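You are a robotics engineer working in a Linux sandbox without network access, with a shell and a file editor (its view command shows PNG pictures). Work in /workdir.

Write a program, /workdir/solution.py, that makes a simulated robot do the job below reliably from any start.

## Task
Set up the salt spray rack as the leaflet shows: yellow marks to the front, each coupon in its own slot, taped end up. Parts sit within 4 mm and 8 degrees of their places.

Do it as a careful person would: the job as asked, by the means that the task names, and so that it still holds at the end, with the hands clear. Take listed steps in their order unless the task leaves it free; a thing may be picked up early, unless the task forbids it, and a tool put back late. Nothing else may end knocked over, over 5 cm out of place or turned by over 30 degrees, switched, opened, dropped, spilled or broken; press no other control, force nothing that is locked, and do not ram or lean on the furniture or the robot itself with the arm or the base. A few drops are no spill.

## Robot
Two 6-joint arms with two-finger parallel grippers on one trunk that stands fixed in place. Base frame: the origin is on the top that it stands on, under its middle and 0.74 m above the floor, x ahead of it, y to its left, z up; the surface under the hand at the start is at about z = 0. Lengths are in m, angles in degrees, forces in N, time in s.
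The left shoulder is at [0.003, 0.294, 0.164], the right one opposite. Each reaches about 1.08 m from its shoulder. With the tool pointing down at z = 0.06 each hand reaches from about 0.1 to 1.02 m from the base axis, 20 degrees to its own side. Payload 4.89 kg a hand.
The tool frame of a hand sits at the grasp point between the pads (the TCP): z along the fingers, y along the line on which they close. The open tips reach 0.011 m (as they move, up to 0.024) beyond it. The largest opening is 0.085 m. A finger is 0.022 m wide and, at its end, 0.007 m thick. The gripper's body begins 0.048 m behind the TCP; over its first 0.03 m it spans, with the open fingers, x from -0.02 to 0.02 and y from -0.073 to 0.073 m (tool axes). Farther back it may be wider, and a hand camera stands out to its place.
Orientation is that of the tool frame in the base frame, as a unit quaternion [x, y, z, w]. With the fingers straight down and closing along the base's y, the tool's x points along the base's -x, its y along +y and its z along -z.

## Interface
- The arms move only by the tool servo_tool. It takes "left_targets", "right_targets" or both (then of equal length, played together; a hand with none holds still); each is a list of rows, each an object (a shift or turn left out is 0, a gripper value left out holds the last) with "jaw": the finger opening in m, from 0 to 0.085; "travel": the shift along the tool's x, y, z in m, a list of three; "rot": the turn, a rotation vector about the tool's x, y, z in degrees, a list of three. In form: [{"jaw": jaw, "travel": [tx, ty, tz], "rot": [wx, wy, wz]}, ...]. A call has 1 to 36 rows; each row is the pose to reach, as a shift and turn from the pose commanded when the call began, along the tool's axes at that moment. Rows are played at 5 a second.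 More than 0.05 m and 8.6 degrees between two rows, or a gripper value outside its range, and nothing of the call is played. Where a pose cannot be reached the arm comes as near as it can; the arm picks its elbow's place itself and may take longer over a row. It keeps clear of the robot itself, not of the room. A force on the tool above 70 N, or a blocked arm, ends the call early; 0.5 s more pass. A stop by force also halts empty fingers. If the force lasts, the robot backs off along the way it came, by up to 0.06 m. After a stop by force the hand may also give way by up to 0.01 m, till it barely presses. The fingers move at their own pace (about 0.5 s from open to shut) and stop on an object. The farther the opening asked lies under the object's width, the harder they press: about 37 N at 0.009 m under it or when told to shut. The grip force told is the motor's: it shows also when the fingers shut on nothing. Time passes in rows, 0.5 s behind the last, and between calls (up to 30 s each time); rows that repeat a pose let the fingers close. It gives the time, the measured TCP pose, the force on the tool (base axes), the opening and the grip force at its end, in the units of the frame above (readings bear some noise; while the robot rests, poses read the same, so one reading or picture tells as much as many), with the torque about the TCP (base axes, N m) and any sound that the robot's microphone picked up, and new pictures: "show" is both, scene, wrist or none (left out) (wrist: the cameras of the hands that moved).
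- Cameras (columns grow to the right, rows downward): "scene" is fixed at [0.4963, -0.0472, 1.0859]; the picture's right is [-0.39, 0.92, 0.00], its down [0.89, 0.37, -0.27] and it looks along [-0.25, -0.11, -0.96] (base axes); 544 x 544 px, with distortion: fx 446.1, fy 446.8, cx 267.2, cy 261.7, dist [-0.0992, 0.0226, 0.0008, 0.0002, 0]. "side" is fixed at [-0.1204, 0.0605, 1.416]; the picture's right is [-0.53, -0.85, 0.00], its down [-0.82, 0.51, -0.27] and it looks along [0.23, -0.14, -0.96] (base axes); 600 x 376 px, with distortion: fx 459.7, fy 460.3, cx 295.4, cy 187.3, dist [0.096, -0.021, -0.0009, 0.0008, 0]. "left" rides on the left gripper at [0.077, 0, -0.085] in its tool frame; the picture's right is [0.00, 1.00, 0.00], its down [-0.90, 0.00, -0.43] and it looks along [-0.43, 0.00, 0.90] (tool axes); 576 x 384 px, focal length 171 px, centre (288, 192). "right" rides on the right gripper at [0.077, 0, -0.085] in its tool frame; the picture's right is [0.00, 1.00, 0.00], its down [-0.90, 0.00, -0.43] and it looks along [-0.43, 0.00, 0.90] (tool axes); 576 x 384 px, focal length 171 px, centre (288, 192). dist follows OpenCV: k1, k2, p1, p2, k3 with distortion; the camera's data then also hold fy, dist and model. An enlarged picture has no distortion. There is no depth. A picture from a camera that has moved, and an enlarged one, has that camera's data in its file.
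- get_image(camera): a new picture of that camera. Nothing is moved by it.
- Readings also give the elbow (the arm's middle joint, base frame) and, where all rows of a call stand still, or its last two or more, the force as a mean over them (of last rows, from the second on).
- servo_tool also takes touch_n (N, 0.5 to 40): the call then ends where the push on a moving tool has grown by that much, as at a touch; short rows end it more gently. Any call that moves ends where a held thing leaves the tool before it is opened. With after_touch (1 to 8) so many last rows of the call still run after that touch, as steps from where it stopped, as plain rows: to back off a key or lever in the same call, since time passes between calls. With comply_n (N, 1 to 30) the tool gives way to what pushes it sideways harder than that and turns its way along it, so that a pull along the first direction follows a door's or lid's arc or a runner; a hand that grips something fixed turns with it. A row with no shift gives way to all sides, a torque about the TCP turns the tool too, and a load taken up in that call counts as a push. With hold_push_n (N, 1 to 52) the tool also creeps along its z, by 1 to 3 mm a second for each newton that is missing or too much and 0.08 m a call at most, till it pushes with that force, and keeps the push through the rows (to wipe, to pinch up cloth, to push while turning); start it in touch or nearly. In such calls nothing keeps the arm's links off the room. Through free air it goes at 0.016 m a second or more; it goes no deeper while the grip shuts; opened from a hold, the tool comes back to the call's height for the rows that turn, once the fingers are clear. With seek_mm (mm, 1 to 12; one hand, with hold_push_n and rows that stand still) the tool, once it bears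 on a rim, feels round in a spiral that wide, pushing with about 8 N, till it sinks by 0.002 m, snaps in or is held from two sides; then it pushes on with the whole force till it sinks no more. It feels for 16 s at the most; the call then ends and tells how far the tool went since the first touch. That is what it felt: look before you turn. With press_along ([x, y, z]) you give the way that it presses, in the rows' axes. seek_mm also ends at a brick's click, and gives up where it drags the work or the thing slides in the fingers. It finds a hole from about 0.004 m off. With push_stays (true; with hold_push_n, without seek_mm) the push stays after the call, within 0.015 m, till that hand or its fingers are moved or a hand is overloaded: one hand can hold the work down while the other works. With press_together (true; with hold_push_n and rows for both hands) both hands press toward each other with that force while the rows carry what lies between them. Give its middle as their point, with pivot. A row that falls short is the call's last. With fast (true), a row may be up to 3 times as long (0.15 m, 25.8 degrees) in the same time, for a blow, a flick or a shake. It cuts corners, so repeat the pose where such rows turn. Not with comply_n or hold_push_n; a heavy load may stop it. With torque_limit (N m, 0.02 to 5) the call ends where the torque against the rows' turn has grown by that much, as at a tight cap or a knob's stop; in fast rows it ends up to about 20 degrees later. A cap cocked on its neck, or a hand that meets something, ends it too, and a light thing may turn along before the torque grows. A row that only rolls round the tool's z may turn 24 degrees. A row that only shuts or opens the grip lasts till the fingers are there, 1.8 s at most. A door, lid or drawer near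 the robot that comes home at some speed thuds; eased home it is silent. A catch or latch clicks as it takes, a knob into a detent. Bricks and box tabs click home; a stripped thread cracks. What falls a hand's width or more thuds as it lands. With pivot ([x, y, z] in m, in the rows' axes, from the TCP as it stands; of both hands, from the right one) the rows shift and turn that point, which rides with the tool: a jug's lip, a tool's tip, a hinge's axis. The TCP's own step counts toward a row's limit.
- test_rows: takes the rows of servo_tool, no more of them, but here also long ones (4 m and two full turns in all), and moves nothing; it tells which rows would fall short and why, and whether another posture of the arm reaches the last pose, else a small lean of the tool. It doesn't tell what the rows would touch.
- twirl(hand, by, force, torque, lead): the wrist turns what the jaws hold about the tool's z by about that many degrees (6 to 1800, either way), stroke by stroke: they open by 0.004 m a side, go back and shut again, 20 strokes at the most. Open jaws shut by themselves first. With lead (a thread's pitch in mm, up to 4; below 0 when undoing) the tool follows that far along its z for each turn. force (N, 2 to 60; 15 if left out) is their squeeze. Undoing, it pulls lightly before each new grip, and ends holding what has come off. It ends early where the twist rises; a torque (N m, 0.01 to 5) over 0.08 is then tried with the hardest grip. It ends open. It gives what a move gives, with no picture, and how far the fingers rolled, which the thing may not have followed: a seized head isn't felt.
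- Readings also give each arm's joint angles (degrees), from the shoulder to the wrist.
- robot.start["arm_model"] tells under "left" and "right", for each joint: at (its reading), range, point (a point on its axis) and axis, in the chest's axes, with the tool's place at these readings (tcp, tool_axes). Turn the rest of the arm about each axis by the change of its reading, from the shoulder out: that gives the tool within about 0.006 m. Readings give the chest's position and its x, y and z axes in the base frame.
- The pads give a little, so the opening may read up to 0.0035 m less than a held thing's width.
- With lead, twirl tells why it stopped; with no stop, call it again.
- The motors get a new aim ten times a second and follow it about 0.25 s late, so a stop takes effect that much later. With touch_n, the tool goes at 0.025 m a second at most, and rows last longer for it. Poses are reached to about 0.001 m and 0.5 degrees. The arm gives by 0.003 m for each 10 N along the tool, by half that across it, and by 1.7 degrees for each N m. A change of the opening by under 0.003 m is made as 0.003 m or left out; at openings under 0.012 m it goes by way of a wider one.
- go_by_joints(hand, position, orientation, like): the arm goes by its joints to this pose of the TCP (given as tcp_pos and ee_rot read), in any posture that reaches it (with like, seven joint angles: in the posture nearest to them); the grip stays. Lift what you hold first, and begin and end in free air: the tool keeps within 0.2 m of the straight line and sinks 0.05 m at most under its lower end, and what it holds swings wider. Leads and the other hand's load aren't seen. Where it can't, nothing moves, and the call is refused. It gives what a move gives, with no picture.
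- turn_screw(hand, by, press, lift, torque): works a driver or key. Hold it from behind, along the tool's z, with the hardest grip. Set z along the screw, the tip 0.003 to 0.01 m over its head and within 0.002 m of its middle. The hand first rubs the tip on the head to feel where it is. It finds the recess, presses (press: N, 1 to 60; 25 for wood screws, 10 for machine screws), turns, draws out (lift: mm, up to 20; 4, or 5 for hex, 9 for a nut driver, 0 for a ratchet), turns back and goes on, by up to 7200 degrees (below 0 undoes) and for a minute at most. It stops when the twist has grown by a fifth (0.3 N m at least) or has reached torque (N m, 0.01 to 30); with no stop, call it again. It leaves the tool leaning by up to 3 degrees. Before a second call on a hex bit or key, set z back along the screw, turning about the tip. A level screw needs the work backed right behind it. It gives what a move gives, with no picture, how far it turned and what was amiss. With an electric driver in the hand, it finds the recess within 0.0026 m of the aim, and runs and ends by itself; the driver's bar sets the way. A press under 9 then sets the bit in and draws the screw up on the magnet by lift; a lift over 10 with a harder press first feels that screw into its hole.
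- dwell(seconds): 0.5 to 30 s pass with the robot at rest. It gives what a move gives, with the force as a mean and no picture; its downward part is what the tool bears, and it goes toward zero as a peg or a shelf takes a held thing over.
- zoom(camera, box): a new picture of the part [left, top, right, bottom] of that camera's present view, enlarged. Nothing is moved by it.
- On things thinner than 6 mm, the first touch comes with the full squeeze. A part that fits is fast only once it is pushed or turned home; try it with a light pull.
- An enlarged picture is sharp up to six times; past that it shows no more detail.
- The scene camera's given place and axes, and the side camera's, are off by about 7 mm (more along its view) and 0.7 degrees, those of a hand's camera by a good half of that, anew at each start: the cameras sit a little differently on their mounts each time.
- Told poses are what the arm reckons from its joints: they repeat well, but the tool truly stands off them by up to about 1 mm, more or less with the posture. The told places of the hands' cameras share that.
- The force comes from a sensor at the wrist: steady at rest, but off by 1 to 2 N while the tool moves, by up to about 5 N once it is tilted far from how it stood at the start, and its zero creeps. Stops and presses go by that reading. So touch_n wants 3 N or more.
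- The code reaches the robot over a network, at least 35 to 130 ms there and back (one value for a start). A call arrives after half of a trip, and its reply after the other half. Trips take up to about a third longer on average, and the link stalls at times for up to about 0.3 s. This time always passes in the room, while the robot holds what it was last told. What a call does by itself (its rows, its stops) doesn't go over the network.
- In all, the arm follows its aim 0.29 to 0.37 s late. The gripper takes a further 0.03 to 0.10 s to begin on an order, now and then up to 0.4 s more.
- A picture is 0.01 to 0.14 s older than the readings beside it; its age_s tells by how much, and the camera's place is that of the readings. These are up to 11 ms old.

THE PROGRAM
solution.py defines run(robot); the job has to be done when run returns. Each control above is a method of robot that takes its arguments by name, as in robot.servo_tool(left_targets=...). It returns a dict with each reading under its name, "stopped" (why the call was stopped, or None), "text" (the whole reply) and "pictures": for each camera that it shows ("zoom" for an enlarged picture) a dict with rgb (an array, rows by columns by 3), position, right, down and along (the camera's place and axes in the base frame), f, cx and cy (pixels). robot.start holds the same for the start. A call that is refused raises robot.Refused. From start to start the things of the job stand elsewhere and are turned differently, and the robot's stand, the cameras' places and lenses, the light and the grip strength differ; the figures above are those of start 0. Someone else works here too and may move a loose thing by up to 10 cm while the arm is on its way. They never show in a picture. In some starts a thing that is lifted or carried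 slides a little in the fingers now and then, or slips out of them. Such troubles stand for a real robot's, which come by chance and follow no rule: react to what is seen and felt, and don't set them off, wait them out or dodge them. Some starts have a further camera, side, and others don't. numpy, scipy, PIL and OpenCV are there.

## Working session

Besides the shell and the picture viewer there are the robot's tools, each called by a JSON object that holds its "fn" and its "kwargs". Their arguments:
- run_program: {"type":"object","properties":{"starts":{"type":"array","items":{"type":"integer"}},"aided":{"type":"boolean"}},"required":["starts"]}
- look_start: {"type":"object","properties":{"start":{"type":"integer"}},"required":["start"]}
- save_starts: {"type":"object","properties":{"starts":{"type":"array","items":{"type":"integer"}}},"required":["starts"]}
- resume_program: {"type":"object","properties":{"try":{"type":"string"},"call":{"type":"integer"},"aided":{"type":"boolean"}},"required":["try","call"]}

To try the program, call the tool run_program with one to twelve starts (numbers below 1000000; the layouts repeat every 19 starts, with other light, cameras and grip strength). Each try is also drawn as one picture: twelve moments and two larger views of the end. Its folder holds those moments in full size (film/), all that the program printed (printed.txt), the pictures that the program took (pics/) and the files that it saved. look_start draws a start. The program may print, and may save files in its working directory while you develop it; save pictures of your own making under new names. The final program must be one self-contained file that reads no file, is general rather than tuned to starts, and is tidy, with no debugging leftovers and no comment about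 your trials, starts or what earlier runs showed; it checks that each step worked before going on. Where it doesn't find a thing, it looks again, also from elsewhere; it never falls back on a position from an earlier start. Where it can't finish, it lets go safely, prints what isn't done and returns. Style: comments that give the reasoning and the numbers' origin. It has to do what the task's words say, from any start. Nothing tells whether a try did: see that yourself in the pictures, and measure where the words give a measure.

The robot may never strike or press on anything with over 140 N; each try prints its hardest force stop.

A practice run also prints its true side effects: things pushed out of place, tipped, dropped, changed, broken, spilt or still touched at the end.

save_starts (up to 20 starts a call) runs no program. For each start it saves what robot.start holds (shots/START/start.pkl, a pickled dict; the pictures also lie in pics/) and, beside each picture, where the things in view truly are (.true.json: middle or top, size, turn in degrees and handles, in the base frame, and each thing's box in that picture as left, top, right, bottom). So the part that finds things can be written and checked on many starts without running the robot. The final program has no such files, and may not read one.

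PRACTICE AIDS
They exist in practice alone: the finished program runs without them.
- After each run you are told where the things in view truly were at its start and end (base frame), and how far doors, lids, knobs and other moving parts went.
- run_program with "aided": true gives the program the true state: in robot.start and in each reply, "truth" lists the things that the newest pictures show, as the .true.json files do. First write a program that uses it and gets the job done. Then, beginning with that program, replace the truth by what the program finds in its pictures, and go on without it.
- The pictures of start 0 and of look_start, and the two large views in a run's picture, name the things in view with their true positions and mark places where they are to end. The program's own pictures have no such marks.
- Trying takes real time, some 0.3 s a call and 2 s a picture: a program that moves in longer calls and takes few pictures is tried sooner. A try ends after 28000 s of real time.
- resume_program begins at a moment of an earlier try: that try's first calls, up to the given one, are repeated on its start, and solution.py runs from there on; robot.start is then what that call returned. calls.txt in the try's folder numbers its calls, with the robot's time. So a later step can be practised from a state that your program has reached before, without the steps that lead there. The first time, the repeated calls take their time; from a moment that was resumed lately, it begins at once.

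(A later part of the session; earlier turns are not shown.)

```bash
cd /workdir && cat src/55_plan.py src/60_views.py
```

```text
# ------------------------------------------------------------------ room to move
# Gaps that the robot's own guard keeps, over and above the model of its body:
# to the same arm, to the other arm and to the mast.
GUARD_SELF, GUARD_OTHER, GUARD_MAST = 0.025, 0.033, 0.008
# The room wanted on the way: of hand and of arm to things, and of both beyond the guard.
MARGINS = (0.02, 0.012, 0.004)
# How far the farthest part of the arm moves for a degree of each joint, in m.
SWEEP = np.radians([0.8, 0.8, 0.6, 0.3, 0.27, 0.12])


def stretch(postures, step=0.012):
    """Closely spaced postures on the straight joint moves through those given."""
    legs = [np.linspace(a, b, int(norm((b - a) * SWEEP) / step) + 2)[1:] for a, b in zip(postures, postures[1:])]
    return np.vstack([postures[0], *legs])


def swing(hand, q, solids):
    """The range in which the first joint can turn from the posture q.

    The shoulder goes round 77 mm over the table: just over a collector that stands there, but not over coupons."""
    Q = q + np.arange(-340, 341)[:, None] * np.eye(6)[0]
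    L, r = link_spheres(skeleton(hand, Q)[1])
    room = clearance(solids, L[:, SHOULDER], (r + BULGE)[SHOULDER])
    barred = np.flatnonzero(room < min(room[340] - 1e-5, 0.0005))
    return Q[barred[barred < 340].max(initial=0), 0] + 1, Q[barred[barred > 340].min(initial=680), 0] - 1


class Space:
    """Where one arm may be, with a given jaw opening and load.

    Walls stand on the `table`'s far and side edges; `load` are spheres in the tool frame;
    `neighbour` is the posture of the other arm, or None if that is still to be chosen."""

    def __init__(self, hand, jaw, solids, table, swing=(-180, 180), neighbour=None, load=None):
        self.hand, self.solids, self.table, self.swing, self.load = hand, solids, table, swing, load
        self.spheres = hand_spheres(jaw)
        idle = other(hand)
        foot = ARM_FOOT * MIRROR[idle]
        body = [FOOT[idle], drum(0.07, 0.06, 0.23, *foot[:2])]
        if neighbour is not None:
            T = skeleton(idle, neighbour)[0][0]
            body += arm_solids(idle, neighbour, [])
            body += [box(-0.02, 0.02, -0.08, 0.08, -0.1, 0.024).moved(T),
                     box(-0.06, 0.105, -0.035, 0.035, -0.15, -0.074).moved(T)]
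        self.body = ([s.moved(np.eye(4), GUARD_OTHER) for s in body]
                     + [s.moved(np.eye(4), GUARD_MAST) for s in MAST])

    def swung(self, Q):
        """The postures, with the first joint turned no farther than it can be."""
        Q = np.array(Q, float)
        Q[..., 0] = np.clip(Q[..., 0], self.swing[0] + 0.5, self.swing[1] - 0.5)
        return Q

    def draw(self, rng, count):
        """Random postures in which the tool points roughly down."""
        Q = rng.uniform([-130, -50, 30, -40, 55, -165], [140, 60, 150, 40, 125, 165], (count, 6))
        Q[:, 3] += Q[:, 1] + Q[:, 2]
        return self.swung(Q)

    def to_things(self, P, r):
        _, far, right, left = self.table
        booth = np.min([P[..., 2], far - P[..., 0], left - P[..., 1], P[..., 1] - right], 0) - r
        return np.minimum(clearance(self.solids, P, r), booth.min(1))

    def gaps(self, Q):
        """For each posture the three kinds of room in MARGINS, and the height of forearm and hand."""
        T, links = skeleton(self.hand, Q)
        H, hand_r = carried(T, self.spheres)
        L, link_r = link_spheres(links)
        wrist = LINK_OF >= 5
        body = np.min([clearance(self.body, H, hand_r), clearance(self.body, L, link_r),
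                       to_links(links, (0, 1, 2, 4), H, hand_r) - GUARD_SELF,
                       to_links(links, (0, 1, 2), L[:, wrist], link_r[wrist]) - GUARD_SELF], 0)
        # A wrist that came over the first joint's axis would make the arm whip round.
        ahead = np.cross(links[:, 1, 1] - links[:, 1, 0], links[:, 6, 1] - links[:, 1, 0])[:, 2] / 0.155
        body = np.minimum(body, -MIRROR[self.hand][1] * ahead - 0.07)
        height = np.minimum((H[..., 2] - hand_r).min(1), (L[..., 2] - link_r)[:, LINK_OF >= 4].min(1))
        # The model is the rougher the farther from the pads: 2 mm more for the hand, 6 for the arm.
        hand = self.to_things(H, hand_r + 0.002 * (np.arange(len(hand_r)) >= PADS))
        if self.load is not None:
            C, load_r = carried(T, self.load)
            hand = np.minimum(hand, self.to_things(C, load_r))
            body = np.min([body, clearance(self.body, C, load_r) + GUARD_MAST,
                           to_links(links, (0, 1, 2, 4), C, load_r) - 0.01], 0)
        arm = self.to_things(L[:, ~SHOULDER], (link_r + np.maximum(BULGE, 0.006))[~SHOULDER])
        q1 = np.atleast_2d(Q)[:, 0]
        return np.stack([hand, np.where((q1 < self.swing[0]) | (q1 > self.swing[1]), -FAR, arm), body, height], 1)

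    def roomy(self, Q, floor):
        """Which of the postures (NaN for none) have the full margins and lie above `floor`."""
        ok = ~np.isnan(Q[:, 0])
        if ok.any():
            ok[ok] = np.all(self.gaps(Q[ok]) >= (*MARGINS, floor), 1)
        return ok

    def room(self, paths):
        """The least room along each of some short paths of tool poses (n x m x 4 x 4)."""
        paths = np.asarray(paths)
        Q = solve_arm(self.hand, paths).reshape(len(paths), -1, 6)
        with np.errstate(invalid="ignore"):
            ok = np.all(np.abs(np.diff(Q, axis=1, prepend=Q[:, :1])) < 60, (1, 2))
        least = np.full(len(paths), -1.0)
        if ok.any():
            least[ok] = (self.gaps(Q[ok].reshape(-1, 6))[:, :3] + (0, 0, 0.004)).reshape(ok.sum(), -1).min(1)
        return least

    def free(self, Q, ends, floor, slope=0.25):
        """Whether the postures have their margins, or less only near one of the `ends` that has less itself."""
        away = norm((Q[:, None] - ends) * SWEEP)[..., None]
        wanted = np.minimum((self.gaps(ends) - 0.002 + slope * away).min(1), (*MARGINS, floor))
        return np.all(self.gaps(Q) >= wanted)

    def rise(self, q, floor):
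        """Postures in which the hand stands ever higher over where it is, as far as it can rise."""
        postures, T = [q], skeleton(self.hand, q)[0][0]
        for higher in solve_arm(self.hand, [shift(z=z) @ T for z in (0.02, 0.04, 0.07, 0.11, 0.16, 0.22, 0.3)]):
            if not np.all(np.abs(higher - postures[-1]) < 60):
                break
            if not self.free(stretch([postures[-1], higher]), postures[-1][None], floor, 0):
                break
            postures.append(higher)
        return postures

    def route(self, start, goal, floor, detours):
        """Legs (lists of postures) from start to goal: up as little as will do, across, down. Or None."""
        if self.gaps(goal)[0, :3].min() < -0.005:
            return None
        up, down = self.rise(start, floor), self.rise(goal, floor)
        for i, j in sorted(np.ndindex(len(up), len(down)), key=lambda ij: sum(ij) + max(ij)):
            across = np.array([up[i], down[j]])
            if self.free(stretch(across), across, floor):
                return [leg for leg in (up[:i + 1], across, down[j::-1]) if len(leg) > 1]
        up, down = up[:5], down[:5]
        across = detours and self.search(np.array([up[-1], down[-1]]), floor)
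        return across and [leg for leg in (up, *zip(across, across[1:]), down[::-1]) if len(leg) > 1]

    def search(self, ends, floor):
        """Grows a tree of free moves from each end until the two meet (RRT-Connect)."""
        rng = np.random.default_rng(0)
        trees = [[[q]] for q in ends]

        def nearest(tree, q):
            return tree[np.argmin(norm((np.array([branch[-1] for branch in tree]) - q) * SWEEP))]

        def free(a, b):
            return self.free(stretch([a, b], 0.02), ends, floor, 0.1)

        for i, q in enumerate(self.draw(rng, 600)):
            grown, met = trees[i % 2], trees[1 - i % 2]
            branch = nearest(grown, q)
            q = branch[-1] + (q - branch[-1]) * min(1, rng.uniform(0.05, 0.4) / norm((q - branch[-1]) * SWEEP))
            if free(branch[-1], q):
                grown.append(branch + [q])
                if free(q, nearest(met, q)[-1]):
                    path = (grown[-1] + nearest(met, q)[::-1])[::-1 if i % 2 else 1]
                    short = [0]
                    while short[-1] < len(path) - 1:
                        k = short[-1]
                        short.append(next(j for j in range(len(path) - 1, k, -1) if j == k + 1 or free(path[k], path[j])))
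                    return [path[k] for k in short]
        return None


# ------------------------------------------------------------------ pictures
# A hand's camera in its tool frame (x right, y down, z ahead), as told.
MOUNT = pose((0.077, 0, -0.085), np.array([[0, 1, 0], [-0.9026, 0, -0.4305], [-0.4305, 0, 0.9026]]).T)
TABLE_RGB = np.array([52.0, 122.0, 175.0])


class Camera:
    """What has been found out about a camera: how it truly sits, and its colour cast."""

    def __init__(self, picture):
        self.f, self.centre = picture["f"], np.array([picture["cx"], picture["cy"]])
        self.size = np.array(picture["rgb"].shape[1::-1])
        self.error, self.gain, self.blues = np.eye(4), np.ones(3), []

    def part(self, points, margin):
        """The box to enlarge, 3.5 times at most, for points given in the camera's frame."""
        half = middle = self.size / 2
        if points is not None:
            depth = np.maximum(points[:, 2:], 0.03)
            low, high = (np.clip(extreme(self.centre + self.f * (points[:, :2] + side * margin) / depth, 0), 0, self.size)
                         for extreme, side in ((np.min, -1), (np.max, 1)))
            half = half * np.clip(np.max((high - low) / self.size), 1 / 3.5, 1)
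            middle = np.clip((low + high) / 2, half, self.size - half)
        return [int(round(v)) for v in (*(middle - half), *(middle + half))]

    def balance(self, picture):
        """Sets the gains so that the table, which fills much of a picture from high up, has its usual blue."""
        rgb = picture["rgb"][::4, ::4].reshape(-1, 3).astype(float)
        red, blue, bright = colour(rgb).T
        table = (red < -0.4) & (blue > 0.1) & (bright > 4)
        if table.sum() > 100:
            self.blues.append(np.median(rgb[table], 0))
            self.gain = TABLE_RGB / np.median(self.blues, 0)


class View:
    """A picture with its camera's pose and the solids of the robot that may be in it."""

    def __init__(self, picture, camera, tool, robot):
        self.camera, self.robot, self.f = camera, robot, picture["f"]
        axes = np.column_stack([picture[k] for k in ("right", "down", "along")])
        self.told = pose((tool @ MOUNT)[:3, 3], Rotation.from_matrix(axes).as_matrix())
        self.centre = np.array([picture["cx"], picture["cy"]]) - 0.5
        rgb = picture["rgb"] * camera.gain
        self.rgb = cv2.GaussianBlur(rgb.astype(np.float32), (0, 0), 0.8)
        self.last = np.array(rgb.shape[1::-1]) - 1
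        self.code = (np.minimum(self.rgb, 255).astype(np.int32) // 4) @ np.array([4096, 64, 1], np.int32)

    @property
    def T(self):
        return self.told @ self.camera.error

    def project(self, X):
        d = apply(inv(self.T), X)
        return self.centre + self.f * d[..., :2] / np.maximum(d[..., 2:], 1e-4)

    def shows(self, uv, margin=3):
        return np.all((uv > margin) & (uv < self.last - margin), -1)

    def at(self, image, uv):
        u, v = np.moveaxis(np.clip(uv + 0.5, 0, self.last).astype(int), -1, 0)
        return image[v, u]

    def likeness(self, paint, uv):
        return LIKENESS[paint, self.at(self.code, uv)]

    def rays(self, uv):
        return apply(self.T, np.insert((uv - self.centre) / self.f, 2, 1, -1)) - self.T[:3, 3]

    def cover(self, X):
        """The pixels (every second one) inside the outline of the points X, or next to it."""
        mask = np.zeros(self.code[::2, ::2].shape, np.uint8)
        if len(X):
            cv2.fillConvexPoly(mask, cv2.convexHull(np.clip(self.project(X) / 2, -1e4, 1e4).round().astype(np.int32)), 1)
        return cv2.dilate(mask, None) > 0

    @cached_property
    def unblocked(self):
        """The pixels in which the robot is not before the table, worked out for every eighth."""
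        u, v = np.meshgrid(np.arange(3.5, self.last[0], 8), np.arange(3.5, self.last[1], 8))
        ray, eye = self.rays(np.column_stack([u.ravel(), v.ravel()])), self.T[:3, 3]
        X = eye + ray * (eye[2] / np.maximum(-ray[:, 2:], 0.05))
        seen = (self.sees(X, []) & (ray[:, 2] < -0.05)).reshape(u.shape).astype(np.uint8)
        return cv2.resize(seen, self.code.shape[::-1], interpolation=cv2.INTER_NEAREST) > 0

    def sees(self, X, solids):
        """Which points lie in the picture with neither the solids nor the robot before them."""
        seen, eye = self.shows(self.project(X)), self.T[:3, 3]
        if seen.any():
            middle = X[seen].mean(0)
            spread = norm(X[seen] - middle).max()
            for s in solids + self.robot:
                t = np.clip((s.T[:3, 3] - eye) @ (middle - eye) / np.sum((middle - eye) ** 2), 0, 1)
                if norm(eye + t * (middle - eye) - s.T[:3, 3]) < norm(s.reach) * (1 + spread / norm(middle - eye)) + t * spread:
                    seen &= ~s.blocks(eye, X)
        return seen


# ------------------------------------------------------------------ fitting a thing to its edges
PEAKS = 4


class Edges:
    """A thing's edge points in one view, each with the picture's edges within `reach` (m) of it."""

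    def __init__(self, view, look, T, solids, reach):
        eye = view.T[:3, 3]
        i, outward, crease = look.outline(apply(inv(T), eye))
        seen = view.sees(apply(T, look.rim[i]), solids + [s.moved(T) for s in look.solids])
        i, outward, self.crease = i[seen], outward[seen], crease[seen]
        self.view, self.X = view, apply(T, look.rim[i])
        if not len(i):
            return
        uv = view.project(self.X)
        along = unit(view.project(apply(T, look.rim[i] + 1e-5 * look.tangent[i])) - uv)
        out = along[:, ::-1] * [1, -1]
        out *= np.sign(np.sum(out * (view.project(apply(T, look.rim[i] + 1e-5 * outward)) - uv), 1))[:, None]
        # How the point moves along `out` in the picture (px) for a shift in the room (m).
        self.rate = np.column_stack([np.sum(out * (view.project(self.X + d) - uv), 1) / 1e-5 for d in 1e-5 * np.eye(3)])
        self.scale = view.f / norm(self.X - eye)
        wide = int(min(reach * self.scale.mean(), 60)) + 4
        steps = np.arange(-wide, wide + 1)
        line = uv[:, None] + steps[:, None] * out[:, None]
        rgb = np.mean([cv2.remap(view.rgb, (line + k * along[:, None]).astype(np.float32), None, cv2.INTER_LINEAR,
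                                 borderMode=cv2.BORDER_REPLICATE) for k in (-1.5, 0, 1.5)], 0)
        # A change of hue counts for more than one of brightness, which shadows make as well.
        change = rgb[:, 2:] - rgb[:, :-2]
        change = norm(change - 0.6 * change.mean(-1, keepdims=True))
        a, b, c = change[:, :-2], change[:, 1:-1], change[:, 2:]
        inside, outside = (view.likeness(look.rim_paint[i, None], line[:, 2:-2] + k * out[:, None]) for k in (-2.2, 2.2))
        merit = (b >= a) * (b > c) * b * b / (b * b + 4 ** 2) * (0.3 + 0.7 * inside)
        merit *= np.where(self.crease[:, None], 0.4, 1 - 0.4 * outside) * view.shows(line[:, 2:-2], 2)
        offset = steps[2:-2] + 0.5 * (a - c) / np.minimum(a - 2 * b + c, -1e-6)
        best = np.argsort(-merit, 1)[:, :PEAKS]
        self.offset, self.merit = np.take_along_axis(offset, best, 1), np.take_along_axis(merit, best, 1)
        self.full = np.where(self.crease, 0.4, 1.0)

    def slopes(self, F):
        """The points' moves in the picture for small shifts and turns along and about the axes of F."""
        return np.hstack([self.rate @ F[:3, :3], np.cross(self.X - F[:3, 3], self.rate) @ F[:3, :3]])


def slack(shifts, turns):
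    """How far a pose may be off along (mm) and about (degrees) the three axes."""
    return np.concatenate([np.array(shifts) / 1000, np.radians(turns)])


def align(edges, J, reach, tries):
    """The unknowns z (in units of their slack) that lay most edge points on edges; J is px per unit.

    Each try draws the points to the edges near them, in a range that narrows to a
    pixel; several tries keep a line from settling on its neighbour."""
    offset, merit, scale = (np.concatenate([getattr(e, k) for e in edges]) for k in ("offset", "merit", "scale"))
    rng = np.random.default_rng(0)
    z = rng.normal(size=(tries, J.shape[1]))
    z *= np.minimum(1, rng.uniform(0, 0.7 * reach, tries) / (np.std(z @ J.T / scale, 1) + 1e-9))[:, None]
    z[0] = 0
    for width in np.geomspace(0.35 * reach, 0.00025, 9):
        sigma = np.hypot(width * scale, 0.8)
        miss = offset - (z @ J.T)[..., None]
        near = merit * np.exp(-0.5 * (miss / sigma[:, None]) ** 2)
        # Neighbouring points share their errors, so ten of them count as one.
        weight = 0.1 / (near.sum(-1) + 0.2) / sigma ** 2
        H = (J.T * (weight * near.sum(-1))[:, None]) @ J + np.eye(J.shape[1])
        z += np.linalg.solve(H, ((weight * np.sum(near * miss, -1)) @ J - 0.3 * z)[..., None])[..., 0]
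    return z[np.argmax(near.max(-1).sum(-1) - 0.5 * np.sum(z * z, 1))]


def fit(look, T, views, solids, play, axes=None, reach=0.008):
    """The pose near T that suits the views best; `play` is the slack about `axes` (default: its own)."""
    while True:
        edges = [e for e in (Edges(v, look, T, solids, reach) for v in views) if len(e.X)]
        if not edges:
            return T
        F = T @ shift(*look.centre) if axes is None else axes
        z = align(edges, np.vstack([e.slopes(F) for e in edges]) * play, reach, 24 if reach > 0.002 else 1)
        T = F @ small(z * play) @ inv(F) @ T
        if reach < 0.002:
            return T
        reach /= 2.5


def colours(look, T, view, solids):
    """For each point on a thing's faces: how squarely the view shows it, and how well its colour suits.

    Seen at under 15 degrees a face only mirrors what is behind it, so it does not count."""
    X = apply(T, look.spot)
    facing = np.sum(look.spot_normal @ T[:3, :3].T * unit(view.T[:3, 3] - X), 1)
    facing *= (facing > 0.25) & view.sees(X, solids + [s.moved(T) for s in look.solids])
    return facing, view.likeness(look.spot_paint, view.project(X))


def agreement(look, T, views, solids):
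    """How much of the thing is in view, and the shares of its edges and colours that are found there."""
    found = due = painted = spots = 0
    for view in views:
        e = Edges(view, look, T, solids, 0.001)
        if len(e.X):
            sigma = np.hypot(0.0005 * e.scale, 1)[:, None]
            found += np.sum(np.max(e.merit * np.exp(-0.5 * (e.offset / sigma) ** 2), 1))
            due += e.full.sum()
        facing, suits = colours(look, T, view, solids)
        painted += facing @ suits
        spots += facing.sum()
    return due, found / max(due, 1), painted / max(spots, 1)


STANDING = slack((8, 8, 0), (0, 0, 5))
# The task gives the hand cameras' error as about 4 mm and 0.4 degrees.
MOUNT_SLACK = slack((5, 5, 5), (0.5, 0.5, 0.5))


def calibrate(things, views, hiding):
    """Fits the places of standing things and the cameras' errors together.

    A camera's error turns with its hand while the things stay, so views from
    different sides tell the two apart."""
    cameras = list({id(v.camera): v.camera for v in views}.values())
    for reach in (0.016, 0.008, 0.004, 0.002, 0.001):
        edges, rows = [], []
        for i, thing in enumerate(things):
            for view in views:
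                e = Edges(view, thing.look, thing.T, hiding(thing), reach)
                if len(e.X):
                    J = np.zeros((len(e.X), len(things) + len(cameras), 6))
                    J[:, i] = e.slopes(thing.T) * STANDING
                    J[:, len(things) + cameras.index(view.camera)] = -e.slopes(view.T) * MOUNT_SLACK
                    edges.append(e)
                    rows.append(J.reshape(len(J), -1))
        if not edges:
            return
        z = align(edges, np.vstack(rows), reach, 1).reshape(-1, 6)
        for thing, step in zip(things, z):
            thing.T = thing.T @ small(step * STANDING)
        for camera, step in zip(cameras, z[len(things):]):
            camera.error = camera.error @ small(step * MOUNT_SLACK)
```

```bash
cd /workdir && cat src/65_search.py src/70_scene.py
```

```text
# ------------------------------------------------------------------ finding things
TABLE = PAINT_NAMES.index("table")


def table_extent(views):
    """The blue top's near, far, right and left edge. Walls stand on the last three."""
    x, y = np.meshgrid(np.arange(-0.4, 1.1, 0.005), np.arange(-1.2, 1.2, 0.005), indexing="ij")
    blue = seen = 0
    for view in views:
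        uv = view.project(np.stack([x, y, 0 * x], -1))
        clear = view.shows(uv) & view.at(view.unblocked, uv)
        seen, blue = seen + clear, blue + clear * (view.likeness(TABLE, uv) > 0.5)
    top = cv2.morphologyEx((blue > 0.4 * seen).astype(np.uint8), cv2.MORPH_OPEN, np.ones((5, 5)))
    # A row or column belongs to the table if 15 cm of it are blue.
    rows, columns = x[top.sum(1) >= 30, 0], y[0, top.sum(0) >= 30]
    if not (len(rows) and len(columns)):
        raise Trouble("the table top is not in view")
    # Whatever is hidden, it reaches at least round the feet of mast and arms.
    return np.array([min(rows.min(), -0.05), rows.max(), min(columns.min(), -0.52), max(columns.max(), 0.52)])


class Clues:
    """Where a view has colours of `look` that neither the table nor a known thing accounts for."""

    def __init__(self, view, look, known, table):
        self.view, self.look = view, look
        code = view.code[::2, ::2]
        top = np.stack(np.meshgrid(np.linspace(*table[:2], 30), np.linspace(*table[2:], 30), 0), -1).reshape(-1, 3)
        usable = view.unblocked[::2, ::2] & view.cover(top[apply(inv(view.T), top)[:, 2] > 0.02])
        new = 1 - LIKENESS[TABLE, code]
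        for thing in known:
            if not view.shows(view.project(apply(thing.T, thing.look.spot))).any():
                continue
            if thing.kind is LEAFLET:  # its drawings show every part
                usable &= ~view.cover(apply(thing.T, [*thing.look.corners, (-0.21, 0.097, 0), (0.21, 0.097, 0)]))
                continue
            for block in thing.look.blocks:
                inside = view.cover(apply(thing.T, np.vstack([block.low, block.top])))
                new[inside] *= 1 - LIKENESS[PAINT_NAMES.index(block.paint), code[inside]]
        # A pixel speaks for the thing if it has its colour and is new, and against it if it has not.
        paints, self.layer = np.unique(look.spot_paint, return_inverse=True)
        like = np.array([LIKENESS[paint, code] for paint in paints])
        self.maps = np.pad(usable * (like * (new - 0.15) - 0.45 * (1 - like)), ((0, 0), (1, 1), (1, 1)))
        lens = np.array([[view.f, 0, view.centre[0] + 3], [0, view.f, view.centre[1] + 3], [0, 0, 2]])
        self.onto_maps = lens @ inv(view.T)[:3]

    def gain(self, T, spots):
        """The clues that the thing would cover in each of the poses T, judged by its first so many points."""
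        P, N = self.look.spot[:spots], self.look.spot_normal[:spots]
        u, v, w = (self.onto_maps @ T).astype(np.float32).transpose(1, 0, 2) @ np.insert(P, 3, 1, 1).T.astype(np.float32)
        w = np.maximum(w, 0.1)
        u, v = ((a / w).clip(0, n - 1).astype(np.int32) for a, n in zip((u, v), self.maps.shape[:0:-1]))
        eye = np.einsum("ki,kij->kj", self.view.T[:3, 3] - T[:, :3, 3], T[:, :3, :3])
        area = np.maximum(eye @ N.T - np.sum(P * N, 1), 0).astype(np.float32) / (w * w * w)
        return np.mean(area * self.maps[self.layer[:spots], v, u], 1)


def turns(vectors):
    T = np.tile(np.eye(4), (len(vectors), 1, 1))
    T[:, :3, :3] = Rotation.from_rotvec(vectors).as_matrix()
    return T


def candidates(look, clues, area, lie, rng):
    """Poses whose colours suit the clues, with their gains, best first; `lie` is how it lies, or None for anyhow.

    Random poses all over `area` are sifted with ever more points of the thing,
    and the best of them climb on by random steps."""
    def best(T, spots, n):
        # No one patch of the table gets more than a fifth of the places: it may only look alike.
        T = T[np.argsort(-sum(c.gain(T, spots) for c in clues))[:10 * n]]
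        patches = np.floor((T[:, :2, :3] @ look.centre + T[:, :2, 3]) / (2 * look.size)) @ (1, 1000)
        rank = np.zeros(len(T))
        for patch in set(patches):
            rank[patches == patch] = np.arange(np.sum(patches == patch))
        return T[rank < n / 5][:n]

    def lowest(T):
        return np.min(T[:, 2, :3] @ look.corners[::1 + len(look.corners) // 50].T + T[:, 2, 3:], 1)

    near, far, right, left = area
    anyhow = lie is None
    n = int(np.clip((far - near) * (left - right) * (3e5 if anyhow else 4e4), 3000, 1.5e5))
    T = turns(rng.uniform(0, 2 * np.pi, (n, 1)) * UP) @ (turns(rng.normal(size=(n, 3)) * 1.5) if anyhow else lie)
    T[:, 2, 3] += rng.exponential(0.012, n) * anyhow - lowest(T)
    T[:, :2, 3] = rng.uniform((near, right), (far, left), (n, 2)) - T[:, :2, :3] @ look.centre
    T = best(best(T, 24, 2000), 120, 60 if anyhow else 30)
    free = np.array([1] * 6 if anyhow else [1, 1, 0, 0, 0, 1])
    for size in np.geomspace(0.5, 0.03, 14 if anyhow else 9):
        step = rng.normal(size=(len(T) * 24, 6)) * free * size * rng.uniform(0.2, 1, (len(T) * 24, 1))
        step[::24] = 0
        step[1::24], step[2::24], step[3::24] = np.pi * np.eye(6)[3:] * free  # end for end
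        tried = np.repeat(T, 24, 0) @ shift(*look.centre)
        middles = tried[:, :3, 3] + step[:, :3] * look.size * 0.6
        tried = turns(step[:, 3:]) @ tried
        tried[:, :3, 3] = middles - tried[:, :3, :3] @ look.centre
        tried[:, 2, 3] -= np.minimum(lowest(tried), 0)
        gain = sum(c.gain(tried, 200) for c in clues).reshape(-1, 24)
        order = np.argsort(-gain.max(1))[:max(30, int(0.85 * len(T)))]
        T, gain = tried.reshape(-1, 24, 4, 4)[order, gain.argmax(1)[order]], gain.max(1)[order]
    return zip(gain, T)


# ------------------------------------------------------------------ what is where
# How far a thing may be from where it is thought to be: as it stood (about upright
# axes), after a fall (about its own) and between the pads (about the tool's).
AT_REST = slack((3, 3, 0.5), (1.5, 1.5, 3))
ANYHOW = slack((5, 5, 5), (8, 8, 8))
SEATED = slack((1.5, 1.5, 0.7), (1, 1, 1))
SLIDING = slack((6, 0.7, 0.7), (0.7, 0.7, 0.7))
SWINGING = slack((7, 7, 1), (2, 2, 6))
ADRIFT = slack((3, 3, 3), (0, 0, 0))  # what the two hands' cameras may differ by
# A score is the share of a thing's edges times that of its colours which the views bear out.
# Close views give about 0.5 to 0.8 where it is and under 0.2 where it is not; far ones less.
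LIKELY, SURE = 0.13, 0.3
MARKS = [PAINT_NAMES.index(paint) for paint in ("yellow", "tape", "cap")]


def offset(kind, A, B):
    """How far apart two poses of a thing are, for all that one can see: (m at its middle, degrees)."""
    far = norm(apply(A, kind.look.centre) - apply(B, kind.look.centre))
    if kind.round:
        return far, angle(A[:3, 2], B[:3, 2])
    return far, min(gap(A @ a, B)[1] for a in kind.alike)


def within(kind, A, B, far, turned):
    return bool(np.all(np.less(offset(kind, A, B), (far, turned))))


class Scene:
    """The things on the table, as the pictures have shown them."""

    def __init__(self):
        kinds = (LEAFLET, BASE, FULL_STAND, REST, COMB, COMB, FUNNEL, FUNNEL, COLLECTOR, COLLECTOR, *COUPONS)
        self.things = [Thing(kind) for kind in kinds]
        self.leaflet, self.base, self.stand, self.rest = self.things[:4]
        self.parts = self.things[4:]
        self.table = None
        self.rng = np.random.default_rng(0)

    def known(self, *but):
        return [t for t in self.things if t.known and t not in but]

    def lost(self):
        return [t for t in self.things if not t.known]

    def hiding(self, thing):
        return [s.moved(t.T) for t in self.known(thing) for s in t.look.solids]

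    def obstacles(self, *but):
        return [s for t in self.things if t.T is not None and t not in but for s in t.solids()]

    def put(self, thing, T):
        # A round thing's x axis is kept level, so that level grasps are among its turns.
        if thing.kind.round:
            T = frame(T[:3, 3], T[:3, 2], np.cross(UP, T[:3, 2]) if abs(T[2, 2]) < 0.98 else (1, 0, 0))
        thing.T, thing.known = T, True

    def match(self, thing, T, views, play, axes=None, reach=0.008):
        """The score and pose of the best fit near T, and how many edge points the views show."""
        hiding = self.hiding(thing)
        if play is None or (thing not in self.parts and play is not ADRIFT):
            play, axes = STANDING, pose(apply(T, thing.look.centre))
        T = fit(thing.look, T, views, hiding, play, axes, reach)
        shown, edges, colours = agreement(thing.look, T, views, hiding)
        return edges * colours * min(shown / 25, 1), T, shown

    def best(self, thing, starts, views, play, axes=None, reach=0.008):
        return max((self.match(thing, T, views, play, axes, reach) for T in starts), key=lambda m: m[0])[:2]

    def refit(self, thing, views, play=AT_REST):
        """Brings a thing's pose up to date if the views bear it out; tells whether they do.

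        Lines that run side by side are easily mistaken, so it stays near its pose unless one farther off is clearly better."""
        near, far = (self.match(thing, thing.T, views, play, pose(thing.middle()), reach) for reach in (0.002, 0.008))
        score, T, _ = far if far[0] > 1.2 * near[0] else near
        # Less is asked of things that only shift on their foot, and that others hide in part or wholly.
        if play is None and near[2] < 20:
            return True
        if score < (SURE if thing in self.parts and play is not None else LIKELY):
            return False
        self.put(thing, T)
        return True

    def tell_ends(self, thing, views):
        """Turns a thing end for end, about any of its axes, if the views have its mark elsewhere.

        A mark counts for a pose where it is seen, and against it where it ought to be."""
        look, hiding = thing.look, self.hiding(thing)
        mark = np.isin(look.spot_paint, MARKS)

        def evidence(T):
            return sum(facing[mark] @ (suits[mark] - 0.3) for facing, suits in (colours(look, T, v, hiding) for v in views))

        axes = "xyz" if thing in self.parts else "z"
        turned = max((thing.T @ shift(*look.centre) @ turn(axis, 180) @ shift(*-look.centre) for axis in axes), key=evidence)
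        if evidence(turned) > evidence(thing.T) + 0.5:
            self.put(thing, turned)

    def exposed(self, thing, T, views):
        """Whether the views show the thing's faces; a coupon seen along its plane has under 12 points in view."""
        return sum(colours(thing.look, T, view, self.hiding(thing))[0].sum() for view in views) > 18

    def refit_held(self, thing, tool, views):
        """The pose of a held thing, or None if it is not seen.

        Most likely it sits as it did; it may have slid down between the pads, and least
        likely it has swung about them. Each score is weighed by that."""
        axes = frame(tool[:3, 3], tool[:3, 1], -UP)
        slid = [pose(far * axes[:3, 0]) @ thing.T for far in (0, 0.008, 0.016, 0.024, -0.008)]
        tries = [(1, slid[:1], 0 * SEATED), (0.92, slid[:1], SEATED), (0.85, slid, SLIDING)]
        tries += [(0.72 - abs(swing) / 200, [axes @ turn("z", swing) @ inv(axes) @ T for T in slid], SWINGING)
                  for swing in (0, -15, 15, -30, 30, -45, 45)]
        most, best = LIKELY, None
        for weight, starts, play in tries:
            if most < 0.75 * weight:
                score, T = self.best(thing, starts, views, play, axes, 0.003 if len(starts) == 1 else 0.008)
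                if score * weight > most and (play is not SWINGING or score > SURE and self.exposed(thing, T, views)):
                    most, best = score * weight, T
        return best

    def anchor(self, view, thing):
        """Shifts a view so that it shows a thing just where that is held to be."""
        score, T = self.best(thing, [thing.T], [view], ADRIFT, pose(thing.middle()))
        if score >= LIKELY:
            view.told = thing.T @ inv(T) @ view.told

    def review(self, views, X):
        """Marks the things near the point X as lost that the views show not to be there."""
        near = [t for t in self.known() if norm(t.middle()[:2] - X[:2]) < 0.2 + t.look.size]
        for thing in near:
            score, T, shown = self.match(thing, thing.T, views, AT_REST, pose(thing.middle()))
            thing.known = shown < 50 or (score >= LIKELY and within(thing.kind, T, thing.T, 0.008, 10))

    def possible(self, thing, T):
        """Whether a thing could be at T: between the walls, and in no other thing deeper than its seat lets it."""
        P = apply(T, thing.look.spot[:60])
        _, far, right, left = self.table
        beyond = np.max([P[:, 0] - far, P[:, 1] - left, right - P[:, 1]], 0)
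        if beyond.max() > 0.03 or beyond.mean() > 0.005:
            return False
        for other_thing in self.known(thing):
            inside = np.min([s.distance(P) for s in other_thing.solids()], 0) < 0.001
            if inside.mean() > (0.55 if thing in self.parts and other_thing.kind is not thing.kind else 0.2):
                return False
        return True

    def find(self, thing, views, area, hints=(), tumbled=False, least=LIKELY, not_at=()):
        """Searches the views for a thing: colours and hints say roughly where it may be, edges settle it."""
        def admitted(T):
            X = apply(T, thing.look.centre)
            in_view = any(view.shows(view.project(X)) for view in views)
            return in_view and all(norm(X - wrong) > 0.02 for wrong in not_at) and self.possible(thing, T)

        if not views:
            return False
        clues = [Clues(view, thing.look, self.known(thing), self.table) for view in views]
        found = [self.match(thing, T, views, ANYHOW) for T in hints]
        starts = []
        for lie in [*thing.kind.lies, None] if tumbled and thing in self.parts else [np.eye(4)]:
            own = []
            for gain, T in candidates(thing.look, clues, area, lie, self.rng):
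                if len(own) < 6 and not any(within(thing.kind, T, old, 0.2 * thing.look.size, 12) for _, old, _ in own):
                    own.append((gain, T, ANYHOW if lie is None else None))
            starts += own
        enough = max(0, 0.4 * max(start[0] for start in starts))
        found += [self.match(thing, T, views, play, reach=0.012 + 0.04 * thing.look.size) for gain, T, play in starts if gain > enough]
        found = [(score, T) for score, T, _ in found if score >= least and admitted(T)]
        if found:
            self.put(thing, max(found, key=lambda f: f[0])[1])
        return bool(found)

    def take_stock(self, views):
        """Finds all but the coupons, and with that how the cameras truly sit.

        Till they are set right all scores are low, so the things that are hardest to mistake come first."""
        others = (LEAFLET, BASE, FULL_STAND, REST, COMB, FUNNEL, COLLECTOR)
        for kinds, least in (((FUNNEL,), 0.08), ((LEAFLET, BASE), LIKELY), (others, 0.2), (others, 0.25)):
            things = [thing for thing in self.things if thing.kind in kinds]
            for thing in things:
                thing.known = thing.known and self.match(thing, thing.T, views, None)[0] >= least
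            for thing in things:
                if not thing.known and not self.find(thing, views, self.table, least=least):
                    thing.T = None
            calibrate(self.known(), views, self.hiding)

    def vacant_holders(self):
        return [T for T in self.stand.T @ HOLDERS if all(norm(t.T[:3, 3] - T[:3, 3]) > 0.01 for t in self.known())]

    def sort_coupons(self, views):
        """Tells by their colours which coupon stands in which holder of the stand."""
        self.stand.kind = STAND
        coupons, spots = [t for t in self.things if t.kind in COUPONS], list(self.stand.T @ HOLDERS)
        hiding = [self.hiding(None) + [s.moved(beside) for beside in spots if beside is not T for s in COUPONS[0].solids]
                  for T in spots]
        suits = [[agreement(t.look, T, views, solids)[2] for T, solids in zip(spots, hiding)] for t in coupons]
        for i, j in zip(*linear_sum_assignment(suits, maximize=True)):
            self.put(coupons[i], spots[j])
        for coupon in coupons:
            coupon.known = self.refit(coupon, views)
```

```bash
cd /workdir && cat src/75_body.py src/80_planner.py
```

```text
# ------------------------------------------------------------------ getting about and looking
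# An empty hand travels 20 mm above whatever stands loose (79 mm at most), so that it does
# not matter if something has been moved there. Until the leaflet is found it stays above that.
OVER_LOOSE, OVER_LEAFLET = 0.1, 0.29
# A load is carried low and slowly (m a row), so that it does not get far if it slips out.
TRAVEL_STEP, CARRY_STEP = 0.045, 0.022
BEFORE_MAST = 106  # the first joint turns up to here before the mast is in the arm's way
# Postures with the hand high up, in which an arm can wait; at HOME it is over its own side.
PARKS = np.array([(q1, q2, q3, q2 + q3, 90, 0) for q1 in range(-120, BEFORE_MAST, 15)
                  for q2, q3 in ((0, 50), (-20, 70), (-40, 90), (-20, 95), (15, 40))], float)
HOME = np.array([0.0, -20, 70, 50, 90, 0])


class Grip:
    """What a hand holds. T is the tool's pose in the thing's frame, as in a Grasp; `plain` is whether it was well seen."""

    def __init__(self, hand, thing, width, T):
        self.hand, self.thing, self.width, self.T, self.plain = hand, thing, width, T, True


def patch(X, reach):
    """Points on a square of the table about X, at the height of things that lie on it."""
    return np.array([(X[0] + a, X[1] + b, 0.03) for a in (-reach, 0, reach) for b in (-reach, 0, reach)])


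class Body(Arms):
    """The robot in its scene: it looks at things and finds its way round them."""

    def __init__(self, robot):
        super().__init__(robot)
        self.scene, self.grip = Scene(), None
        self.cameras = {hand: Camera(robot.start["pictures"][hand]) for hand in HANDS}
        self.busy = HANDS[0]  # the hand that travelled last
        self.may_swing = False  # not before it has been seen what stands near the shoulders

    def call(self, name, **arguments):
        reply = super().call(name, **arguments)
        if self.grip:
            self.grip.thing.T = self.tool(self.grip.hand) @ inv(self.grip.T)
            if "left the tool" in (reply.get("stopped") or ""):
                name = self.grip.thing.name
                self.lose()
                raise Trouble(f"the {name} has slipped out")
        return reply

    def lose(self):
        """Opens the hand and takes its part to be somewhere on the table below."""
        grip, self.grip = self.grip, None
        grip.thing.T = shift(z=-apply(grip.thing.T, grip.thing.look.corners)[:, 2].min()) @ grip.thing.T
        self.set_jaw(grip.hand, grip.width + PLAY)

    def holds(self, hand):
        return self.grip is not None and self.grip.hand == hand

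    def arm(self, hand, skin=0.0):
        return arm_solids(hand, self.joints(hand), hand_spheres(self.jaw(hand)), skin)

    def floor(self, hand):
        return 0 if self.holds(hand) else OVER_LOOSE if self.scene.leaflet.known else OVER_LEAFLET

    def space(self, hand, alone=False):
        """The room that an arm has now; `alone` leaves the other arm out."""
        thing = load = None
        if self.holds(hand):
            thing = self.grip.thing
            load = np.column_stack([apply(inv(self.grip.T), thing.kind.spheres[:, :3]), thing.kind.spheres[:, 3]])
        solids, q = self.scene.obstacles(thing), self.joints(hand)
        return Space(hand, self.jaw(hand), solids, self.scene.table,
                     swing(hand, q, solids) if self.may_swing else (q[0] - 0.5, q[0] + 0.5),
                     None if alone else self.joints(other(hand)), load)

    def swings(self, move=None):
        """How far each arm can swing now, or once a move has been made."""
        postures, solids = {hand: self.joints(hand) for hand in HANDS}, self.scene.obstacles(move and move.thing)
        if move:
            postures[move.hand] = solve_arm(move.hand, move.put)[0]
            solids += [s.moved(move.place.rest()) for s in move.thing.kind.solids]
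        return {hand: swing(hand, postures[hand], solids) for hand in HANDS}

    def drive(self, hand, q, detours=True):
        """Moves an arm into a posture; tells whether there was a way. It halts at each corner, not to cut it."""
        legs = self.space(hand).route(self.joints(hand), q, self.floor(hand), detours)
        for leg in legs or []:
            self.follow(hand, skeleton(hand, stretch(leg, 0.004))[0], CARRY_STEP if self.holds(hand) else TRAVEL_STEP,
                        rest=2 * (leg is legs[-1]))
        return bool(legs)

    def parks(self, hand, poses):
        """Postures, best first, in which the other arm is high up and lets this one into the poses."""
        idle, now = other(hand), self.joints(other(hand))
        goals = solve_arm(hand, poses)
        goals = goals[~np.isnan(goals[:, 0])]
        Q = np.vstack([goals, stretch([self.joints(hand), *goals], 0.08)])

        def room(q):
            return Space(hand, self.jaw(hand), [], self.scene.table, neighbour=q).gaps(Q)[:, 2]

        wanted = np.minimum(room(None), 0.03) - 0.005
        if np.all(room(now) >= wanted) and self.tool(idle)[2, 3] > 0.33:
            return [now]
        space = self.space(idle, alone=True)
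        parks = np.unique(space.swung(PARKS + [0, 0, 0, 0, 0, now[5]]), axis=0)
        parks = [(room(q), q) for q in parks[space.roomy(parks, OVER_LEAFLET)]]
        parks.sort(key=lambda park: (max(np.max(wanted - park[0]), 0), norm((park[1] - now) * SWEEP)))
        return [q for rooms, q in parks if rooms[0] > min(wanted[0], -0.004)][:6]

    def park(self, hand, postures):
        return any(np.array_equal(q, self.joints(hand)) or self.drive(hand, q, detours)
                   for detours, count in ((False, 6), (True, 2)) for q in postures[:count])

    def travel(self, hand, T, then=()):
        """Takes a hand to the pose T, with room for the poses that come `then`; tells whether it got there."""
        q = solve_arm(hand, T)[0]
        if np.isnan(q).any():
            return False
        if self.holds(other(hand)):  # that arm is to stay as it is
            return self.drive(hand, q)
        self.busy = hand
        for turn_home in ((), (hand, other(hand), hand)):  # if the arms bar each other, both draw back first
            for arm in turn_home:
                self.drive(arm, self.space(arm).swung(HOME + [0, 0, 0, 0, 0, self.joints(arm)[5]]))
            parks = self.parks(hand, [T, *then])
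            if not parks:
                break
            if self.park(other(hand), parks) and self.drive(hand, q):
                return True
        return False

    def look(self, hand, points=None, margin=0.015):
        """A view through the hand's camera, enlarged to the points if any are given."""
        camera, tool = self.cameras[hand], self.tool(hand)
        part = camera.part(None if points is None else apply(inv(tool @ MOUNT), points), margin)
        picture = self.call("zoom", camera=hand, box=part)["pictures"]["zoom"]
        if tool[2, 3] > OVER_LEAFLET:
            camera.balance(picture)
        robot = (arm_solids(hand, self.joints(hand), [], 0.01)[:-1] + MAST
                 + self.arm(other(hand), 0.008)
                 + [Solid(tool @ shift(*s[:3]), (0, 0, 0), s[3], True) for s in hand_spheres(self.jaw(hand))[:-3]])
        return View(picture, camera, tool, robot)

    def around(self, points, distance, count, hands=HANDS, slopes=(45, 58, 72), subject=None, margin=0.015):
        """Up to `count` views of the points from `distance` away, from sides that are open and differ.

        The sides are drawn anew each time, so that a second look shows something new."""
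        rng, X = self.scene.rng, (points.min(0) + points.max(0)) / 2
        a, e = (np.radians(v).ravel() for v in np.meshgrid(np.arange(0, 360, 30) + rng.uniform(0, 30), slopes))
        sights = np.column_stack([np.cos(a) * np.cos(e), np.sin(a) * np.cos(e), -np.sin(e)])
        laden = self.arm(self.grip.hand) if self.grip else []
        near = [s for s in self.scene.hiding(subject) + MAST + list(FOOT.values()) + laden if s.distance(X) < distance]
        hidden = np.array([np.any([s.blocks(X - distance * d, points) for s in near] + [[False] * len(points)], 0).mean()
                           for d in sights])
        if subject and subject.kind in COUPONS:
            hidden += 0.6 * (1 - np.abs(sights @ subject.T[:3, 1])) ** 2
        # The points are put 15 degrees above the picture's middle, clear of the fingers.
        tools = np.array([frame(X - distance * d, d, np.cross(d, UP)) @ turn("z", roll) @ turn("x", -15) @ inv(MOUNT)
                          for d in sights for roll in (0, 90, 180, 270)])
        sights, cost = np.repeat(sights, 4, 0), np.repeat(5 * hidden, 4) + 1 + tools[:, 2, 2]
        Q, costs = {hand: solve_arm(hand, tools) for hand in hands}, {}
        for hand in hands:
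            space = self.space(hand, alone=True)
            space.solids += [s.moved(np.eye(4), GUARD_OTHER + 0.025) for s in laden]  # that arm has still to move a little
            costs[hand] = np.where(space.roomy(Q[hand], self.floor(hand)) & (Q[hand][:, 0] < BEFORE_MAST), cost, np.inf)
        views = []
        for _ in range(count + 2):
            total = {h: costs[h] + np.nan_to_num(norm((Q[h] - self.joints(h)) * SWEEP)) + (h != self.busy) for h in hands}
            hand = min(hands, key=lambda h: total[h].min())
            i = total[hand].argmin()
            if len(views) == count or np.isinf(total[hand][i]):
                break
            if self.jaw(hand) < 0.05:
                self.set_jaw(hand, 0.06)
            if self.travel(hand, tools[i]):
                views.append(self.look(hand, points, margin))
            costs[hand][i] = np.inf
            for h in hands:
                costs[h] += 3 * np.exp(-(angle(sights, sights[i]) / (0.7 * (90 - np.mean(slopes)) + 12)) ** 2)
        return views

    def sweep(self, times=2, views=()):
        """Adds views from high up until each spot of the table has been seen so many times, or cannot be."""
        near, far, right, left = self.scene.table
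        X = np.stack(np.meshgrid(np.arange(near + 0.02, far, 0.05), np.arange(right + 0.02, left, 0.05), 0.03), -1).reshape(-1, 3)
        views, things, offers = list(views), self.scene.leaflet.solids() if self.scene.leaflet.known else [], []

        def worth(eye, seen):  # beyond half a metre things get too small
            return seen * np.minimum(0.5 / norm(X - eye), 1) ** 2

        for hand in HANDS:
            space = self.space(hand, alone=True)
            Q = space.draw(self.scene.rng, 1500)
            Q = Q[(np.abs(skeleton(hand, Q)[0][:, 2, 3] - 0.37) < 0.12) & (Q[:, 0] < BEFORE_MAST)]
            fixed = things + MAST + arm_solids(other(hand), self.joints(other(hand)), [], 0.01)[:3]
            for q in Q[space.roomy(Q, self.floor(hand))][:120]:
                tool = skeleton(hand, q)[0][0]
                eye, (x, y, z) = (tool @ MOUNT)[:3, 3], apply(inv(tool @ MOUNT), X).T
                seen = (np.abs(x) < z) & (y > -z) & (y < 0.15 * z)  # the part of the picture above the fingers
                for s in fixed + arm_solids(hand, q, [], 0.01)[:5]:
                    seen[seen] = ~s.blocks(eye, X[seen])
                offers.append((hand, q, tool, eye, worth(eye, seen)))
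        need = times - sum(worth(view.T[:3, 3], view.sees(X, things)) for view in views) + np.zeros(len(X))
        for _ in range(16):
            gains = [np.minimum(need.clip(0), offer[4]).sum() for offer in offers]
            if max(gains, default=0) < 6:
                break
            hand, _, tool, eye, shown = offers.pop(np.argmax([gain / (2 + norm((q - self.joints(h)) * SWEEP) + (h != self.busy))
                                                              for gain, (h, q, *_) in zip(gains, offers)]))
            if self.travel(hand, tool):
                views.append(self.look(hand, X[shown > 0], 0.03))
                need -= worth(eye, views[-1].sees(X, things))
                offers = [offer for offer in offers if norm(offer[3] - eye) > 0.06]
        return views


# ------------------------------------------------------------------ choosing how to move a part
LIFT = 0.04  # parts and fingers are drawn out this far; the deepest seat is 27 mm
Move = namedtuple("Move", "cost thing hand grasp pick put place")


def way_out(T):
    """A part that stands is drawn out along its own axis, any other straight up."""
    return T[:3, 2] if T[2, 2] > 0.85 else UP


class Place:
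    """A part is let in `depth` deep to the pose T, and comes to rest at `settled`.

    Both are in the frame of `holder`: a thing, the part in another place, or None for the robot's."""

    def __init__(self, kind, holder, T, depth=0.0, settled=None):
        self.kind, self.holder, self.depth, self.part = kind, holder, depth, None
        self.T, self.settled = T, T if settled is None else settled

    def under(self):
        return self.holder.part if isinstance(self.holder, Place) else self.holder

    def ready(self):
        return self.holder is None or (self.under() is not None and self.under().known)

    def filled(self):
        return self.part is not None and self.part.known

    def goal(self):
        return self.T if self.holder is None else self.under().T @ self.T

    def rest(self):
        return self.goal() @ inv(self.T) @ self.settled


class Planner:
    """Chooses hand and grasp for a part in the scene as it is now; `failed` counts tries that went wrong."""

    def __init__(self, body, thing, failed, swings=None):
        self.body, self.scene, self.thing, self.failed = body, body.scene, thing, failed
        self.solids, self.swings, self.memory = self.scene.obstacles(thing), swings or body.swings(), {}

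    def ways(self, hand, grasp, T):
        """The tool poses for a grasp of the part at T, one for each turn that leaves the part the same,
        with their postures and what their lean and their lack of room cost."""
        key = hand, grasp, T.tobytes()
        if key not in self.memory:
            tools = T @ self.thing.kind.alike @ grasp.T
            room = np.where(tools[:, 2, 2] < -0.25, FAR, -1)  # the hand leans by 75 degrees at most
            shares = (0, 0.2, 0.5, 1)
            back = tools[:, None] @ np.array([shift(z=-k * LIFT) for k in shares])
            out = np.array([pose(k * LIFT * way_out(T)) for k in shares]) @ tools[:, None]
            for paths, jaw in ((back, grasp.width + PLAY), (out, grasp.width)):
                ok = room > 0
                if ok.any():
                    space = Space(hand, jaw, self.solids, self.scene.table, self.swings[hand])
                    room[ok] = np.minimum(room[ok], space.room(paths[ok]))
            ok = room > 0.0012
            tools, room = tools[ok], room[ok]
            cost = 3 * np.maximum(1 - room / 0.004, 0) + np.maximum(1 - room / 0.012, 0) + 2 * (1 + tools[:, 2, 2])
            self.memory[key] = tools, solve_arm(hand, tools), cost
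        return self.memory[key]

    def vacant(self, place):
        """Whether the part's way into a place is free of other parts."""
        G = place.goal()
        P, r = carried(np.array([pose(k * LIFT * way_out(G)) @ G for k in (0, 0.5, 1)]), self.thing.kind.spheres)
        return clearance(self.scene.obstacles(self.thing, place.under(), *self.scene.things[:4]), P, r).min() > -0.001

    def move(self, T, place):
        """The cheapest way to take the part from the pose T to a place, or None."""
        best = None
        for grasp in self.thing.kind.grasps if self.vacant(place) else ():
            if best and grasp.cost + 0.5 >= best.cost:
                break
            # Only what lies within 14 degrees of flat can be skimmed.
            for hand in () if grasp.skim and abs(T[2, 1]) < 0.97 else HANDS:
                picks, q1, cost1 = self.ways(hand, grasp, T)
                if not len(picks):
                    continue
                puts, q2, cost2 = self.ways(hand, grasp, place.goal())
                if not len(puts):
                    continue
                cost = (grasp.cost + self.failed[self.thing, hand, grasp] + 0.5 * self.failed[self.thing, hand] + cost2 + 0.5 * norm((q1[:, None] - q2) * SWEEP)
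                        + (cost1 + 0.2 * norm((q1 - self.body.joints(hand)) * SWEEP))[:, None])
                i, j = np.unravel_index(cost.argmin(), cost.shape)
                if not best or cost[i, j] < best.cost:
                    best = Move(cost[i, j], self.thing, hand, grasp, picks[i], puts[j], place)
        return best

    def stops(self):
        """Places where the part can be put down and taken anew: holders of the stand, free spots of the table."""
        scene, kind, X = self.scene, self.thing.kind, self.thing.middle()
        if kind in COUPONS and scene.stand.known:
            for T in sorted(scene.vacant_holders(), key=lambda T: norm(T[:3, 3] - X)):
                yield Place(kind, scene.stand, inv(scene.stand.T) @ T, HOLDER_DEPTH)
        near, far, right, left = scene.table
        P = np.stack(np.meshgrid(np.arange(near + 0.12, far - 0.1, 0.02), np.arange(right + 0.1, left - 0.1, 0.02), 0.02), -1)
        P = P.reshape(-1, 3)
        room = np.min([s.distance(P) for s in self.solids + [s.moved(np.eye(4), 0.05) for s in (*MAST, *FOOT.values())]], 0)
        merit = np.where(room > kind.look.size + 0.015, np.minimum(room, 0.13) - 0.1 * norm(P - X), -np.inf)
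        for _ in range(4):
            spot = P[merit.argmax()]
            if np.isinf(merit.max()):
                return
            merit[norm(P - spot) < 0.15] = -np.inf
            for T in kind.rests:
                centred = shift(*-apply(T, kind.look.centre)[:2]) @ T
                for yaw in (0,) if kind.round and T[2, 2] > 0.9 else range(0, 360, 45):
                    yield Place(kind, None, flat(*spot[:2], yaw) @ centred)

    def direct(self, T, places):
        return cheapest(self.move(T, place) for place in places)

    def detour(self, places, later=None):
        """The move to a stop from which this planner, or a `later` one, gets the part on to one of the places."""
        found = []
        for stop in self.stops():
            first = self.move(self.thing.T, stop)
            onward = first and (later or self).direct(stop.goal(), places)
            if onward:
                found.append(first._replace(cost=first.cost + onward.cost))
            if len(found) == 6:
                break
        return cheapest(found)


def cheapest(moves):
    return min(filter(None, moves), key=lambda move: move.cost, default=None)
```

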